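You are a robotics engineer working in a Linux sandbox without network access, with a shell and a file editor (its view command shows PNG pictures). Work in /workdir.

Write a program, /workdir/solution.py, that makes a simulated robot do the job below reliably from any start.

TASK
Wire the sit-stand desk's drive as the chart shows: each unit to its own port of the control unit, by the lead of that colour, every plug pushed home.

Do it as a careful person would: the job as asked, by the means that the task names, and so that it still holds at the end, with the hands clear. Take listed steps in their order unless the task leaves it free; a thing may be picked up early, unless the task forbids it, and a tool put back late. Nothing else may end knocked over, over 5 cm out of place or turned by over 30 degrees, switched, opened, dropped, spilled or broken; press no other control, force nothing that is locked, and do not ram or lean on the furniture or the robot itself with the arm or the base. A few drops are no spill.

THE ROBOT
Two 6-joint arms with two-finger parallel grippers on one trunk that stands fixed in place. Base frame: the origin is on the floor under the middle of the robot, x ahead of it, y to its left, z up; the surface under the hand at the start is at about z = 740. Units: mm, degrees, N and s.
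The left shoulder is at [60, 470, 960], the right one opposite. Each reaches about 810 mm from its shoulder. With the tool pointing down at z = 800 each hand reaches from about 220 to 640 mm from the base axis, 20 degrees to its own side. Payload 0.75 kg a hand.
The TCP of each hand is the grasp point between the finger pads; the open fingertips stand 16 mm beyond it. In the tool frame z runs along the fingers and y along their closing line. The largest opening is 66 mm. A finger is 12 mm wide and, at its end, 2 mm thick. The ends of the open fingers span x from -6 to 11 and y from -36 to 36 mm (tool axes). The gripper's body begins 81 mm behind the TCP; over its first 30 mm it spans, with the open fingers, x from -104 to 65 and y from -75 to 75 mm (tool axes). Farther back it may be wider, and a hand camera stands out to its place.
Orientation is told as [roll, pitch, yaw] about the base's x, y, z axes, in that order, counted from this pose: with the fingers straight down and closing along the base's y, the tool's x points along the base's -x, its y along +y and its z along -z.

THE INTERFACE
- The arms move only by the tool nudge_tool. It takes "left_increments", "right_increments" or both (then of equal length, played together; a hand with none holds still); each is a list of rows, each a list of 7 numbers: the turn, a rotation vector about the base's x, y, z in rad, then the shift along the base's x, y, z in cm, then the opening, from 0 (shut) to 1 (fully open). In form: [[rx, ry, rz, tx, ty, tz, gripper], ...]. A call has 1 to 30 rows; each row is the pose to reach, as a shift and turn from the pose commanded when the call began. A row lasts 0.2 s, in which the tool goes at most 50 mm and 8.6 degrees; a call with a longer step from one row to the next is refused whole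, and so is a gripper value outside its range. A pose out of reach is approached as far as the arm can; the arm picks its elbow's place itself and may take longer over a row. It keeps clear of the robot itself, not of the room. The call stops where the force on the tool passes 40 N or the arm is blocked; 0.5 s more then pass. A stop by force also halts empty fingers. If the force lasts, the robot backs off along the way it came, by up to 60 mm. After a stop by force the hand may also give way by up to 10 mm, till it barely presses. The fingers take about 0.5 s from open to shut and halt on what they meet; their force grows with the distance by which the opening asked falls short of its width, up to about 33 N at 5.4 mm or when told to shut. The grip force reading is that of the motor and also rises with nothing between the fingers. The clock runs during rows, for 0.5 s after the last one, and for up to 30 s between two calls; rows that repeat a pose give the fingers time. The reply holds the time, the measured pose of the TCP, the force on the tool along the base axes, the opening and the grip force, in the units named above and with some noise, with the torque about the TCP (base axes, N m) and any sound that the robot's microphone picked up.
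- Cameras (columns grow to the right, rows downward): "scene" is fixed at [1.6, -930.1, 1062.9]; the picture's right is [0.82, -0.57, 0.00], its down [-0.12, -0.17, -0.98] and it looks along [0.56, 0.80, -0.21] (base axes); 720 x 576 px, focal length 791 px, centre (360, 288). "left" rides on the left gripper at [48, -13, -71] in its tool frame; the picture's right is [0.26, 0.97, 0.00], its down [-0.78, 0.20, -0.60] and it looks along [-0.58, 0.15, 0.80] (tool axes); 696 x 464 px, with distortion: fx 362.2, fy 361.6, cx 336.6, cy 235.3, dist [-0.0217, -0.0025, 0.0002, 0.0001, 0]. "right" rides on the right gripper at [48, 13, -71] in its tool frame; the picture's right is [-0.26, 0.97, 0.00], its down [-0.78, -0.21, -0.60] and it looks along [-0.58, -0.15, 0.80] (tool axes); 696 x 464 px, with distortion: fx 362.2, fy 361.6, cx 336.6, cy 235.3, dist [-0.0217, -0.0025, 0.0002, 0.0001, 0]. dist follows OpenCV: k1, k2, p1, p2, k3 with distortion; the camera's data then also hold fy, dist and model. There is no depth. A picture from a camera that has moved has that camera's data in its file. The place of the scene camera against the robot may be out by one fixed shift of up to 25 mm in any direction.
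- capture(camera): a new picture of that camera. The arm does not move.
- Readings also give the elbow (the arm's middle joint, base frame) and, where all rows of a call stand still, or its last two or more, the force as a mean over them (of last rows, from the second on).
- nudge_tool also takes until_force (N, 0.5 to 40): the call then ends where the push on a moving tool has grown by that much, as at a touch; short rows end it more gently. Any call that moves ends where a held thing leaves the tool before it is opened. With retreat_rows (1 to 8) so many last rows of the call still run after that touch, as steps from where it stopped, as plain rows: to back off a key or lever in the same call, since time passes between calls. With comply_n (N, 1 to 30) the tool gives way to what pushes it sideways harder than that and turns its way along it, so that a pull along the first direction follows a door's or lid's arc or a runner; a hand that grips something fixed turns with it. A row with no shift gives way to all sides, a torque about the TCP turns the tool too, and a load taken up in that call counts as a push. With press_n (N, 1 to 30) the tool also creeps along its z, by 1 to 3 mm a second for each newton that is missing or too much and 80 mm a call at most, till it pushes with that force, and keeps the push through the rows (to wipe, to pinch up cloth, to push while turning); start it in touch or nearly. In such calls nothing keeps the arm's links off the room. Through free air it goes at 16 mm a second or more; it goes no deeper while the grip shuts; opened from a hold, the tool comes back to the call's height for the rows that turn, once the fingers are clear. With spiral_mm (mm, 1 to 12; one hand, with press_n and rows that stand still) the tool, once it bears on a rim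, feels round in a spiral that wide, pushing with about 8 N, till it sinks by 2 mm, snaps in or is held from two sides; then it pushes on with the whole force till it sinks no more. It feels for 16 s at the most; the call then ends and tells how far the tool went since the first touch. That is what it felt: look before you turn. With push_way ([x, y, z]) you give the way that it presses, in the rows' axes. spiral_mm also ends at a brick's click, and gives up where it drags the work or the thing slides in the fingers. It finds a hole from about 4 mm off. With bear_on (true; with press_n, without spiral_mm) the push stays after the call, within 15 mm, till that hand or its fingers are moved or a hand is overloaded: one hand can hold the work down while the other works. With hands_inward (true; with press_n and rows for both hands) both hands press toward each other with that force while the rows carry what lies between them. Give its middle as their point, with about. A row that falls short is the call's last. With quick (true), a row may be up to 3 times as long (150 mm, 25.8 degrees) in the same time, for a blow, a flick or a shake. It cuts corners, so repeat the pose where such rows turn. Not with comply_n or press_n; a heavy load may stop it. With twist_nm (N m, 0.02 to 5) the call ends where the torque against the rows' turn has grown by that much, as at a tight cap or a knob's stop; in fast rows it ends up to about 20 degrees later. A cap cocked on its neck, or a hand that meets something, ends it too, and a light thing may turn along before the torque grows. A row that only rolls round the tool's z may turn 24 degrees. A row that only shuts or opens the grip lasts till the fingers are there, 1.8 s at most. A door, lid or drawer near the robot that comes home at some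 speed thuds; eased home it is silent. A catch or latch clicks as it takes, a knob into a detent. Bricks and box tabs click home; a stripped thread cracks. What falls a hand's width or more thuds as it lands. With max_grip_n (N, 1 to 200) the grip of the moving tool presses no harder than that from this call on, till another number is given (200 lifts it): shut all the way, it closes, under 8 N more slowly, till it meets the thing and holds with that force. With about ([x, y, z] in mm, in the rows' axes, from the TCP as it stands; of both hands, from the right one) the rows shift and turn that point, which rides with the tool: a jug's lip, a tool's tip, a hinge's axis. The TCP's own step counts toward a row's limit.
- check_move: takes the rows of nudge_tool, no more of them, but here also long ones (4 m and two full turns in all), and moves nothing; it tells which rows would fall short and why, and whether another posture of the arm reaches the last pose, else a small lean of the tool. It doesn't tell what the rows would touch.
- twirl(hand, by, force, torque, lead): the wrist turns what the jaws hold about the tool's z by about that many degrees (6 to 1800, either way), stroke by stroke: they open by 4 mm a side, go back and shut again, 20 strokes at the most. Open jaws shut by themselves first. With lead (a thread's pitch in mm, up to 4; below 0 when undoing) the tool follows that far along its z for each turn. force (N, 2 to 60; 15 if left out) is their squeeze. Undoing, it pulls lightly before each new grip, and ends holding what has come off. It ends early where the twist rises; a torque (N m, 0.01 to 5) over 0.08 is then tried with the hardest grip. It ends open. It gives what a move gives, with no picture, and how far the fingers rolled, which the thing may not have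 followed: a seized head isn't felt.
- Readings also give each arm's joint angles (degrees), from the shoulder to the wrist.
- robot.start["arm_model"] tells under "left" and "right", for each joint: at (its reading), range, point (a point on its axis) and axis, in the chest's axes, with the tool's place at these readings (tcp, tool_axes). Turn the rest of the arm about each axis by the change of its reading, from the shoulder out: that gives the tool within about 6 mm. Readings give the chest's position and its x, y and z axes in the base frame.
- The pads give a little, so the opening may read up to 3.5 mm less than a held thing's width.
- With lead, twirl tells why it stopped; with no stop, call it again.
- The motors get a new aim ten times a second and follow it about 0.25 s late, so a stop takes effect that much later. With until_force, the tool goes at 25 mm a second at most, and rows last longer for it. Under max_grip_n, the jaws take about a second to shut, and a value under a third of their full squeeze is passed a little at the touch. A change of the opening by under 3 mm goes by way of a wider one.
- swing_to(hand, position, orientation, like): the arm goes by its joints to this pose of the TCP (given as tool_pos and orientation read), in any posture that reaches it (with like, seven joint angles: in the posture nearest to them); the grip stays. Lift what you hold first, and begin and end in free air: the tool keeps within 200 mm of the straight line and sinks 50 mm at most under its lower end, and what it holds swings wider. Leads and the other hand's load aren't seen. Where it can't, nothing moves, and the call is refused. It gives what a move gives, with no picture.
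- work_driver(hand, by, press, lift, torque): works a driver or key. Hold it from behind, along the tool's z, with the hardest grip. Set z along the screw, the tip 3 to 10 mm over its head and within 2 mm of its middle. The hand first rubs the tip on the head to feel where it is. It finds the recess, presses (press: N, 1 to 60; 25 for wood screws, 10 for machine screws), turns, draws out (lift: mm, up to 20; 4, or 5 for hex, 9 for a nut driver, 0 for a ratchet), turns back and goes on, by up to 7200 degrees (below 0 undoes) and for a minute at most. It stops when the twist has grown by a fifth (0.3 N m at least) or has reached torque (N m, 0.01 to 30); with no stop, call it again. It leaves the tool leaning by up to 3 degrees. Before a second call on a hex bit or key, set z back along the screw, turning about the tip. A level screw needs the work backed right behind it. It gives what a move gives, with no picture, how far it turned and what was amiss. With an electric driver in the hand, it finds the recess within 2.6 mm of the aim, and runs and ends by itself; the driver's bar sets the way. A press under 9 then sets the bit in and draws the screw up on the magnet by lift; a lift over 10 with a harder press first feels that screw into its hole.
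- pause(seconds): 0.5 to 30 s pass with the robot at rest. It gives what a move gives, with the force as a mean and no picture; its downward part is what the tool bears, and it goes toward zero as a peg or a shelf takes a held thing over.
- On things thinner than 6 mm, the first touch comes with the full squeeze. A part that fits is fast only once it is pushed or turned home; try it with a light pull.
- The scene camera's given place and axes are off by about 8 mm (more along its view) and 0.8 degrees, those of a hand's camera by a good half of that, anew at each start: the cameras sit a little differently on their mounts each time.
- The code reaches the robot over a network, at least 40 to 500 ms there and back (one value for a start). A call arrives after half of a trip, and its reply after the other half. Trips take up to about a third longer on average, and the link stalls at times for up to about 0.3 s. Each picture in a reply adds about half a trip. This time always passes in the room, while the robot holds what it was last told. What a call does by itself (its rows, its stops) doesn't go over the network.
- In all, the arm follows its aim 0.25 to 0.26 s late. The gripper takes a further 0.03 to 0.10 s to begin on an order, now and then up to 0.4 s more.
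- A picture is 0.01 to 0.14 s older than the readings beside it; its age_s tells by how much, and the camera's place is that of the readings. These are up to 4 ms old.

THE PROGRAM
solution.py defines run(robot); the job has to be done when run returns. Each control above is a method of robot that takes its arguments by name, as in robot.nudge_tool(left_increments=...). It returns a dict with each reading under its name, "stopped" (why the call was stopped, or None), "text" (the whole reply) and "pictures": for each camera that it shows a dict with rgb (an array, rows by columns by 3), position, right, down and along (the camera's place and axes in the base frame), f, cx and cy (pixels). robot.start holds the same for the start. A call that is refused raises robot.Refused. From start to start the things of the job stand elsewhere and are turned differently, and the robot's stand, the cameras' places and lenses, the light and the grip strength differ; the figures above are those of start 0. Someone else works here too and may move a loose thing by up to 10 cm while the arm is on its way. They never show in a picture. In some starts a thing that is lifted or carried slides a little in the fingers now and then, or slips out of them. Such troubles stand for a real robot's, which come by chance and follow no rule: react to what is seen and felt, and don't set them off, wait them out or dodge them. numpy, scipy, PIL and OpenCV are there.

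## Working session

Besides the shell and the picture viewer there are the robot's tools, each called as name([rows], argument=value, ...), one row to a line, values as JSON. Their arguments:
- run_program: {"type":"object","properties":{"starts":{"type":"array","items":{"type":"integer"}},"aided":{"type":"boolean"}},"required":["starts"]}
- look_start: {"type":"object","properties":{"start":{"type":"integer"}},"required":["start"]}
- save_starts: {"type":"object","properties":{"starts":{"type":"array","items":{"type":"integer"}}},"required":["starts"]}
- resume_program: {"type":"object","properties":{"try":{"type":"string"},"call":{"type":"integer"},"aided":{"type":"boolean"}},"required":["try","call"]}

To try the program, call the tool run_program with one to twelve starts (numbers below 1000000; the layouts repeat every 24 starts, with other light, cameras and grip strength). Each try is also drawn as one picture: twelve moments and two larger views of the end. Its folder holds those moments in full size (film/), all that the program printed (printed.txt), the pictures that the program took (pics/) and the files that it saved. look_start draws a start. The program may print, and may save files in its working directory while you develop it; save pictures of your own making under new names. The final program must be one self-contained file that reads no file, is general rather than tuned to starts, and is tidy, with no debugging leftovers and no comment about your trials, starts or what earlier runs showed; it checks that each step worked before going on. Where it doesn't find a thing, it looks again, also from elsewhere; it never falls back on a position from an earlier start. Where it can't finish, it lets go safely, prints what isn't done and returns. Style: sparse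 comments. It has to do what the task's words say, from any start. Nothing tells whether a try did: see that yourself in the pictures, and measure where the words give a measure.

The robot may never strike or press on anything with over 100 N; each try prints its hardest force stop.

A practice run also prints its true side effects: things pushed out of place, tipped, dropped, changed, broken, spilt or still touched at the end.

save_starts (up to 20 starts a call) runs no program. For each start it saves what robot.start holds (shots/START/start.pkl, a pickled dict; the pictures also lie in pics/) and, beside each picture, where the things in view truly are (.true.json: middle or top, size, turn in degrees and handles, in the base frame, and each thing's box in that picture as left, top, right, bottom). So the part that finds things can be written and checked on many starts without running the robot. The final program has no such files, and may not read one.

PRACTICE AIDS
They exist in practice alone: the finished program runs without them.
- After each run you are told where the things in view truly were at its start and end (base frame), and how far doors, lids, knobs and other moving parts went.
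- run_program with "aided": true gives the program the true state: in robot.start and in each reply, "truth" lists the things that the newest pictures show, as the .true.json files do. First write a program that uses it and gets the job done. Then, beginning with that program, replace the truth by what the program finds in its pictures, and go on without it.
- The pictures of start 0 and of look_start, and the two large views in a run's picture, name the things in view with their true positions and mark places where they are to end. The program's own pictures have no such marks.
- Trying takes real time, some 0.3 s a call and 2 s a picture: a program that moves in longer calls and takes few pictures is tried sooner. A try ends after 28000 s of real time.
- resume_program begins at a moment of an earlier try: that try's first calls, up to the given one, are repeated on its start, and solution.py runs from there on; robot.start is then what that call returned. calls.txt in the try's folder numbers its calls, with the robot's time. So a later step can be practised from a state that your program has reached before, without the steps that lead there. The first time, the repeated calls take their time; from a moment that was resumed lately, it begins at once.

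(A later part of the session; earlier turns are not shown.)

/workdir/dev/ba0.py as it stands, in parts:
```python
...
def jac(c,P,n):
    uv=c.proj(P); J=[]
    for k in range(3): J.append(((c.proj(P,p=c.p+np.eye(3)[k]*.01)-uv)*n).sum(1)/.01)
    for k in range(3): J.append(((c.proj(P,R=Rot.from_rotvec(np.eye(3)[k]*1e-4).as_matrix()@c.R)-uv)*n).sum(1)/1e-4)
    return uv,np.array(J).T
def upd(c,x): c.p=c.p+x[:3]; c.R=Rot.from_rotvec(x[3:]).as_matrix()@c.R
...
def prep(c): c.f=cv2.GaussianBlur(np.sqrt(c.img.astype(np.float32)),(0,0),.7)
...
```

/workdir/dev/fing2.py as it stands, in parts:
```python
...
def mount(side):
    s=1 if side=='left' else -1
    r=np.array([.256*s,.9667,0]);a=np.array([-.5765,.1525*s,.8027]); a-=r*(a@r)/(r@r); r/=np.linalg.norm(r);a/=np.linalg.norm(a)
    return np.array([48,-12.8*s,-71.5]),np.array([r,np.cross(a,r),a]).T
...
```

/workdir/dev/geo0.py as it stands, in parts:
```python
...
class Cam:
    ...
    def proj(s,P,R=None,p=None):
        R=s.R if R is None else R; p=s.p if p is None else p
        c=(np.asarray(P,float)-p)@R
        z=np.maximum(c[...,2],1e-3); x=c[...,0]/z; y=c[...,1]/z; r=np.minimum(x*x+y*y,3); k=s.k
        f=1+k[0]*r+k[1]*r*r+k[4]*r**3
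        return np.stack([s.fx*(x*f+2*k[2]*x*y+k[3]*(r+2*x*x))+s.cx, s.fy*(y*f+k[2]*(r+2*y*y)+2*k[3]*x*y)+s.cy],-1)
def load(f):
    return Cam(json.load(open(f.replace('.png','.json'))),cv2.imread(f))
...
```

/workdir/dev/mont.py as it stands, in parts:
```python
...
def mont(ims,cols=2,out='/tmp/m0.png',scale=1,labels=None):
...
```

View /tmp/m0.png

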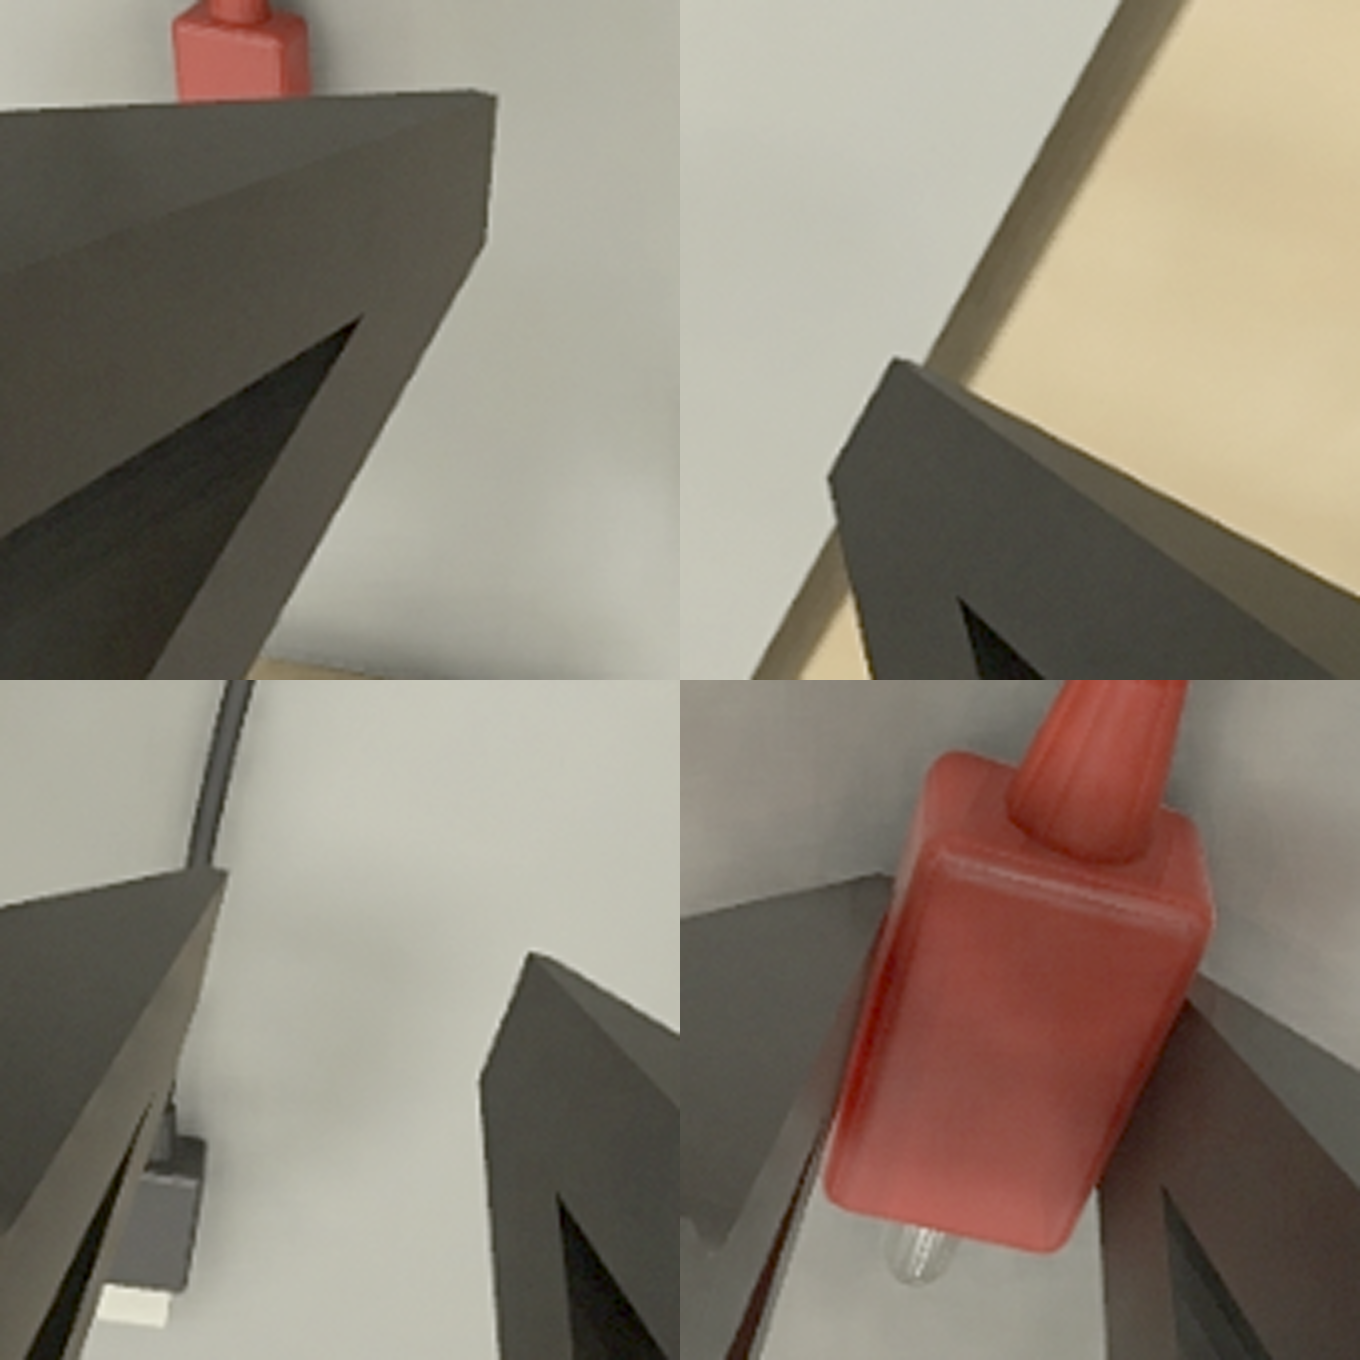

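```bash
cd /workdir; cat > dev/fing3.py <<'EOF'
import sys; sys.path.insert(0,'dev')
from fing2 import *
V0=np.array([11.5,0.2,15.3, 11.3,2.0,15.5, 2,.1,14.5, -11,3.3, 19,16.5])
def fe(v,g):
    A,A2,B=v[:3],v[3:6],v[6:9];F=np.r_[v[9:11],-25];O=np.r_[v[11:13],-20]; P=[];T=[]
    for sg in(-1,1):
        for a,b,n in((A2,O,30),(A,B,10),(B,F,40)):
            t=np.linspace(.06,.94,n)[:,None]; P.append((a+t*(b-a)+[0,g/2,0])*[1,sg,1]); T.append(np.tile((b-a)*[1,sg,1]/np.linalg.norm(b-a),(n,1)))
    return np.vstack(P),np.vstack(T)
def mt(c,v,rng):
    P,T=fe(v,c.g); uv=c.proj(P); t=c.proj(P+T*.5)-uv; t/=np.linalg.norm(t,axis=1)[:,None]; n=np.c_[-t[:,1],t[:,0]]
    sg=np.r_[np.ones(30),-np.ones(50),-np.ones(30),np.ones(50)]; n*=sg[:,None]
    s=np.arange(-rng-1,rng+1.1,.5); q=uv[:,None]+s[None,:,None]*n[:,None]
    val=cv2.remap(c.f,q[...,0].astype(np.float32),q[...,1].astype(np.float32),cv2.INTER_LINEAR).mean(2)
    e=(val[:,4:]-val[:,:-4])*c.pol; s=s[2:-2]; j=np.argmax(e*np.exp(-.5*(s/rng)**2),1).clip(1,len(s)-2); a=np.arange(len(P))
    e0,e1,e2=e[a,j-1],e[a,j],e[a,j+1]; off=s[j]+.5*np.clip(.5*(e0-e2)/np.minimum(e0-2*e1+e2,-1e-6),-1,1)
    ok=(e1>.8)&(uv>3).all(1)&(uv<[692,460]).all(1); I=np.nonzero(ok)[0]
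    return I,uv[I]+off[I,None]*n[I],n[I],P[I]
G={}
for i in range(24):
    st=pickle.load(open(f'shots/{i}/start.pkl','rb'))
    for side in('left','right'):
        c=load(f'shots/{i}/pics/000_{side}.png'); c.g=st[side+'_finger_gap']; G[i,side]=[c]
D=[d for d in pickle.load(open('runs/005_start0/dyn.pkl','rb')) if d[0]=='fing']
for side,dd in(('left',D[:7]),('right',D[7:])):
    for f,d in list(zip(sorted(glob.glob(f'runs/005_start0/pics/*{side}.png'))[1:8],dd))[:5]:
        c=load(f); c.g=d[4][side+'_finger_gap']; G[0,side].append(c)
X={k:np.zeros(6) for k in G}
for k in G:
    for c in G[k]: c.p,c.R=mount(k[1]); prep(c); c.pol=1
c=G[0,'left'][0]
if len(mt(c,V0,10)[0])<100:
    for k in G:
        for c in G[k]: c.pol=-1
v=V0.copy(); Pm=np.diag(np.r_[[1/1.5**2]*3,[1/np.radians(.6)**2]*3])*.5
for it,rng in enumerate([20,16,12,8,6,4,3,3,2,2,2,2]):
    H=np.eye(13)*.1;g=np.zeros(13);back={};tot=[]
    for k,cs in G.items():
        Hc=Pm.copy();gc=-Pm@X[k];B=np.zeros((13,6))
        for c in cs:
            I,m,n,P=mt(c,v,rng); uv,J=jac(c,P,n); r=((m-uv)*n).sum(1); w=1/(1+(r/(rng*.3))**2); tot+=list(r)
            A=np.array([((c.proj(fe(v+.01*e,c.g)[0][I])-uv)*n).sum(1)/.01 for e in np.eye(13)]).T
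            Hc+=J.T@(J*w[:,None]);gc+=J.T@(w*r);B+=A.T@(J*w[:,None]);H+=A.T@(A*w[:,None]);g+=A.T@(w*r)
        H-=B@np.linalg.solve(Hc,B.T); g-=B@np.linalg.solve(Hc,gc); back[k]=(Hc,gc,B)
    d=np.linalg.solve(H,g)*(it>2); v+=d
    for k,(Hc,gc,B) in back.items():
        x=np.linalg.solve(Hc,gc-B.T@d); X[k]+=x
        for c in G[k]: upd(c,x)
    print(it,len(tot),np.median(np.abs(tot)),v)
for side in('left','right'):
    a=np.array([np.r_[X[k][:3],np.degrees(X[k][3:])] for k in X if k[1]==side]); print(side,a.mean(0),a.std(0),a[:6],np.abs(a).max(0),sep='\n')
print([(k,round(float(np.median(np.abs(((m-c.proj(P))*n).sum(1)))),2),len(I)) for k in G for c in G[k][:1] for I,m,n,P in [mt(c,v,3)]])
EOF
python3 dev/fing3.py
```

```text
0 7839 7.245921626687068 [ 11.5   0.2  15.3  11.3   2.   15.5   2.    0.1  14.5 -11.    3.3  19.   16.5]
1 8097 1.5724980235099881 [ 11.5   0.2  15.3  11.3   2.   15.5   2.    0.1  14.5 -11.    3.3  19.   16.5]
2 7936 0.737708136439319 [ 11.5   0.2  15.3  11.3   2.   15.5   2.    0.1  14.5 -11.    3.3  19.   16.5]
3 7764 0.42893550172445993 [ 11.6    0.11  14.01   9.98   1.23  14.88   0.53   0.02  13.37 -12.12   3.59  17.64  16.62]
4 7490 0.2934376522898701 [ 11.61   0.16  13.76   9.89   1.41  14.93   0.52   0.03  13.24 -12.11   3.55  17.52  16.3 ]
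5 7325 0.21991859376432069 [ 11.61   0.19  13.66   9.87   1.49  14.95   0.55   0.04  13.21 -12.14   3.52  17.49  16.05]
6 7204 0.19321427494288368 [ 11.6    0.2   13.53   9.87   1.51  14.95   0.59   0.03  13.15 -12.16   3.51  17.43  15.97]
7 7197 0.1795667856931616 [ 11.6    0.19  13.39   9.87   1.5   14.93   0.62   0.03  13.06 -12.18   3.51  17.39  15.92]
8 7110 0.16661831736564728 [ 11.6    0.19  13.17   9.82   1.49  14.91   0.59   0.04  12.91 -12.19   3.47  17.29  15.77]
9 7129 0.15742100775243453 [ 11.6    0.17  12.97   9.8    1.44  14.87   0.58   0.04  12.77 -12.18   3.45  17.24  15.66]
10 7137 0.14949096739290207 [ 11.6    0.15  12.88   9.79   1.42  14.85   0.58   0.04  12.73 -12.17   3.44  17.23  15.61]
11 7147 0.14289274811742908 [ 11.59   0.14  12.8    9.79   1.4   14.84   0.58   0.04  12.69 -12.18   3.44  17.22  15.6 ]
left
[-0.09 -0.28  0.43  0.07 -0.06 -0.18]
[1.96 1.86 4.61 0.4  0.45 1.21]
[[-1.57 -0.66 -1.89  0.84  0.31 -0.39]
 [-1.18  0.08 -4.22  0.44 -0.14 -0.12]
 [-1.41 -1.97 -1.02  0.43 -0.06 -0.56]
 [ 1.42 -0.16  5.   -0.3   0.32 -0.38]
 [ 0.96 -0.87 -6.68 -0.11 -0.03 -0.4 ]
 [ 2.09 -1.5  -0.28 -0.13  0.04  0.08]]
[ 4.11  5.62 10.4   0.84  1.08  3.84]
right
[ 0.09  1.4  -0.43  0.07  0.06  1.05]
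[2.39 2.4  4.79 0.5  0.67 1.15]
[[ 4.05 -0.15 -4.46 -0.19 -0.15 -0.38]
 [ 0.27  0.57 -0.59  0.81  0.01  1.2 ]
 [-0.49  3.92  4.87  0.54 -0.02  2.  ]
 [-0.1   3.86 -2.38  0.44  0.18  1.14]
 [ 4.9   1.08 -7.18  0.58 -0.1   0.77]
 [-0.17 -1.98 -1.77  0.19  0.23 -0.09]]
[ 5.31  6.98 13.43  1.14  1.76  3.7 ]
[((0, 'left'), 0.15, 139), ((0, 'right'), 0.23, 112), ((1, 'left'), 0.12, 109), ((1, 'right'), 0.13, 106), ((2, 'left'), 0.07, 146), ((2, 'right'), 0.28, 135), ((3, 'left'), 0.11, 112), ((3, 'right'), 0.09, 119), ((4, 'left'), 0.08, 129), ((4, 'right'), 0.16, 71), ((5, 'left'), 0.09, 128), ((5, 'right'), 0.11, 124), ((6, 'left'), 0.26, 108), ((6, 'right'), 0.25, 105), ((7, 'left'), 0.1, 125), ((7, 'right'), 0.19, 105), ((8, 'left'), 0.08, 143), ((8, 'right'), 0.46, 66), ((9, 'left'), 0.16, 99), ((9, 'right'), 0.11, 139), ((10, 'left'), 0.08, 141), ((10, 'right'), 0.23, 116), ((11, 'left'), 0.09, 134), ((11, 'right'), 0.15, 119), ((12, 'left'), 0.3, 100), ((12, 'right'), 0.2, 133), ((13, 'left'), 0.09, 124), ((13, 'right'), 0.14, 123), ((14, 'left'), 0.3, 126), ((14, 'right'), 0.14, 111), ((15, 'left'), 0.14, 144), ((15, 'right'), 0.85, 33), ((16, 'left'), 0.11, 141), ((16, 'right'), 0.28, 69), ((17, 'left'), 0.11, 149), ((17, 'right'), 0.09, 138), ((18, 'left'), 0.09, 143), ((18, 'right'), 0.19, 108), ((19, 'left'), 0.24, 135), ((19, 'right'), 0.09, 54), ((20, 'left'), 0.11, 137), ((20, 'right'), 0.15, 120), ((21, 'left'), 0.08, 131), ((21, 'right'), 0.09, 109), ((22, 'left'), 0.12, 142), ((22, 'right'), 0.12, 138), ((23, 'left'), 0.12, 145), ((23, 'right'), 0.23, 123)]
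```

```bash
cd /workdir; cat >> dev/fing3.py <<'EOF'
ims=[]
for k in [(8,'right'),(15,'right'),(19,'right'),(4,'right'),(12,'left'),(14,'left'),(6,'left'),(16,'right'),(2,'right')]:
    c=G[k][0]; im=(255*(c.img/255.)**.6).astype(np.uint8); print(k,X[k][:3],np.degrees(X[k][3:]),c.g)
    for u in c.proj(fe(v,c.g)[0]): cv2.circle(im,tuple(np.round(u).astype(int)),1,(0,255,0),-1)
    ims.append(im)
mont(ims,3,scale=.8)
for k in G: print(k,X[k][:3].round(1),np.degrees(X[k][3:]).round(1),G[k][0].g,end=' | ')
EOF
python3 dev/fing3.py | tail -n 10
```

```text
(8, 'right') [-2.65 -0.55  0.05] [-1.14  1.45  2.39] 65.9
(15, 'right') [  2.54   0.4  -13.43] [-1.07 -1.76  0.77] 66.1
(19, 'right') [-1.79 -2.08 -0.85] [ 0.   -0.29 -0.34] 65.8
(4, 'right') [ 4.9   1.08 -7.18] [ 0.58 -0.1   0.77] 65.9
(12, 'left') [-0.51  2.51  6.77] [ 0.78 -0.04  1.22] 66.0
(14, 'left') [-0.04 -3.62  4.87] [-0.21  0.57 -2.34] 65.9
(6, 'left') [-0.62 -5.62 -3.65] [-0.14  1.08 -3.84] 66.1
(16, 'right') [1.01 0.25 0.98] [ 0.47 -0.4  -0.31] 65.7
(2, 'right') [-0.49  3.92  4.87] [ 0.54 -0.02  2.  ] 65.9
(0, 'left') [-1.6 -0.7 -1.9] [ 0.8  0.3 -0.4] 65.8 | (0, 'right') [ 4.  -0.1 -4.5] [-0.2 -0.2 -0.4] 66.1 | (1, 'left') [-1.2  0.1 -4.2] [ 0.4 -0.1 -0.1] 66.0 | (1, 'right') [ 0.3  0.6 -0.6] [0.8 0.  1.2] 65.9 | (2, 'left') [-1.4 -2.  -1. ] [ 0.4 -0.1 -0.6] 65.9 | (2, 'right') [-0.5  3.9  4.9] [ 0.5 -0.   2. ] 65.9 | (3, 'left') [ 1.4 -0.2  5. ] [-0.3  0.3 -0.4] 66.0 | (3, 'right') [-0.1  3.9 -2.4] [0.4 0.2 1.1] 65.8 | (4, 'left') [ 1.  -0.9 -6.7] [-0.1 -0.  -0.4] 66.0 | (4, 'right') [ 4.9  1.1 -7.2] [ 0.6 -0.1  0.8] 65.9 | (5, 'left') [ 2.1 -1.5 -0.3] [-0.1  0.   0.1] 66.1 | (5, 'right') [-0.2 -2.  -1.8] [ 0.2  0.2 -0.1] 66.1 | (6, 'left') [-0.6 -5.6 -3.7] [-0.1  1.1 -3.8] 66.1 | (6, 'right') [-0.2  5.   0.2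] [-0.1  0.8  3.2] 65.7 | (7, 'left') [-0.6  0.1  4.2] [0.1 0.2 0.1] 65.8 | (7, 'right') [-3.3  1.7  6.5] [0.1 1.  2.8] 65.9 | (8, 'left') [-1.4  0.6 -1.3] [-0.5 -0.9  0. ] 65.9 | (8, 'right') [-2.6 -0.6  0.1] [-1.1  1.5  2.4] 65.9 | (9, 'left') [ 0.9 -0.4  4.1] [-0.3  0.4 -0.1] 65.8 | (9, 'right') [-1.8  0.5  2.8] [-0.2  0.1  0.3] 65.9 | (10, 'left') [-0.5 -0.2  2.6] [ 0.1 -0.4 -0. ] 66.1 | (10, 'right') [-3.6  7.  -0.3] [-0.   1.4  3.7] 65.7 | (11, 'left') [ 2.   1.2 -5.4] [-0.3 -0.2 -0.1] 65.8 | (11, 'right') [-0.4 -3.6 -3.3] [-0.2 -0.6  0.2] 66.2 | (12, 'left') [-0.5  2.5  6.8] [ 0.8 -0.   1.2] 66.0 | (12, 'right') [-1.4  2.3  6.5] [ 0.3 -0.3  1.9] 65.8 | (13, 'left') [-3.3  1.3 -3.9] [ 0.1 -0.5  0.3] 65.9 | (13, 'right') [-3.   0.1 -0. ] [-0.2 -0.5  0. ] 66.0 | (14, 'left') [-0.  -3.6  4.9] [-0.2  0.6 -2.3] 65.9 | (14, 'right') [0.6 4.1 2.6] [-0.3  0.1  1.6] 66.3 | (15, 'left') [-3.   2.1  8.6] [ 0.5 -0.6  1.5] 65.8 | (15, 'right') [  2.5   0.4 -13.4] [-1.1 -1.8  0.8] 66.1 | (16, 'left') [-1.3  0.1  1.2] [ 0.3 -0.   1.3] 66.1 | (16, 'right') [1.  0.3 1. ] [ 0.5 -0.4 -0.3] 65.7 | (17, 'left') [-3.3 -2.2 -3. ] [ 0.1 -0.5  0. ] 66.1 | (17, 'right') [ 3.4  0.9 -0.8] [-0.  -0.3  0.3] 65.9 | (18, 'left') [ 0.6  0.7 -3.3] [ 0.3 -0.7  0. ] 66.0 | (18, 'right') [0.  2.4 5.4] [0.5 0.5 0.8] 66.2 | (19, 'left') [ 3.2 -1.9 10.4] [-0.6  0.6 -2.6] 66.1 | (19, 'right') [-1.8 -2.1 -0.9] [ 0.  -0.3 -0.3] 65.8 | (20, 'left') [-1.1  2.3  5.2] [-0.4 -0.3  0.1] 66.1 | (20, 'right') [-0.3  3.8 -0.3] [0.4 0.2 1.8] 65.9 | (21, 'left') [ 3.1  1.3 -1.9] [-0.4 -0.2 -0.4] 66.1 | (21, 'right') [ 5.3  1.1 -3.8] [ 0.4  0.4 -0.2] 65.9 | (22, 'left') [-0.6  1.  -2.3] [ 0.5 -0.3  1.2] 65.8 | (22, 'right') [-0.6 -0.2 -8.1] [-0.5 -0.7  0.1] 65.8 | (23, 'left') [ 4.1 -1.2 -3.8] [0.6 0.2 1.1] 65.9 | (23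, 'right') [-0.1  3.1  7. ] [0.8 0.1 1.7] 65.8 | 
```

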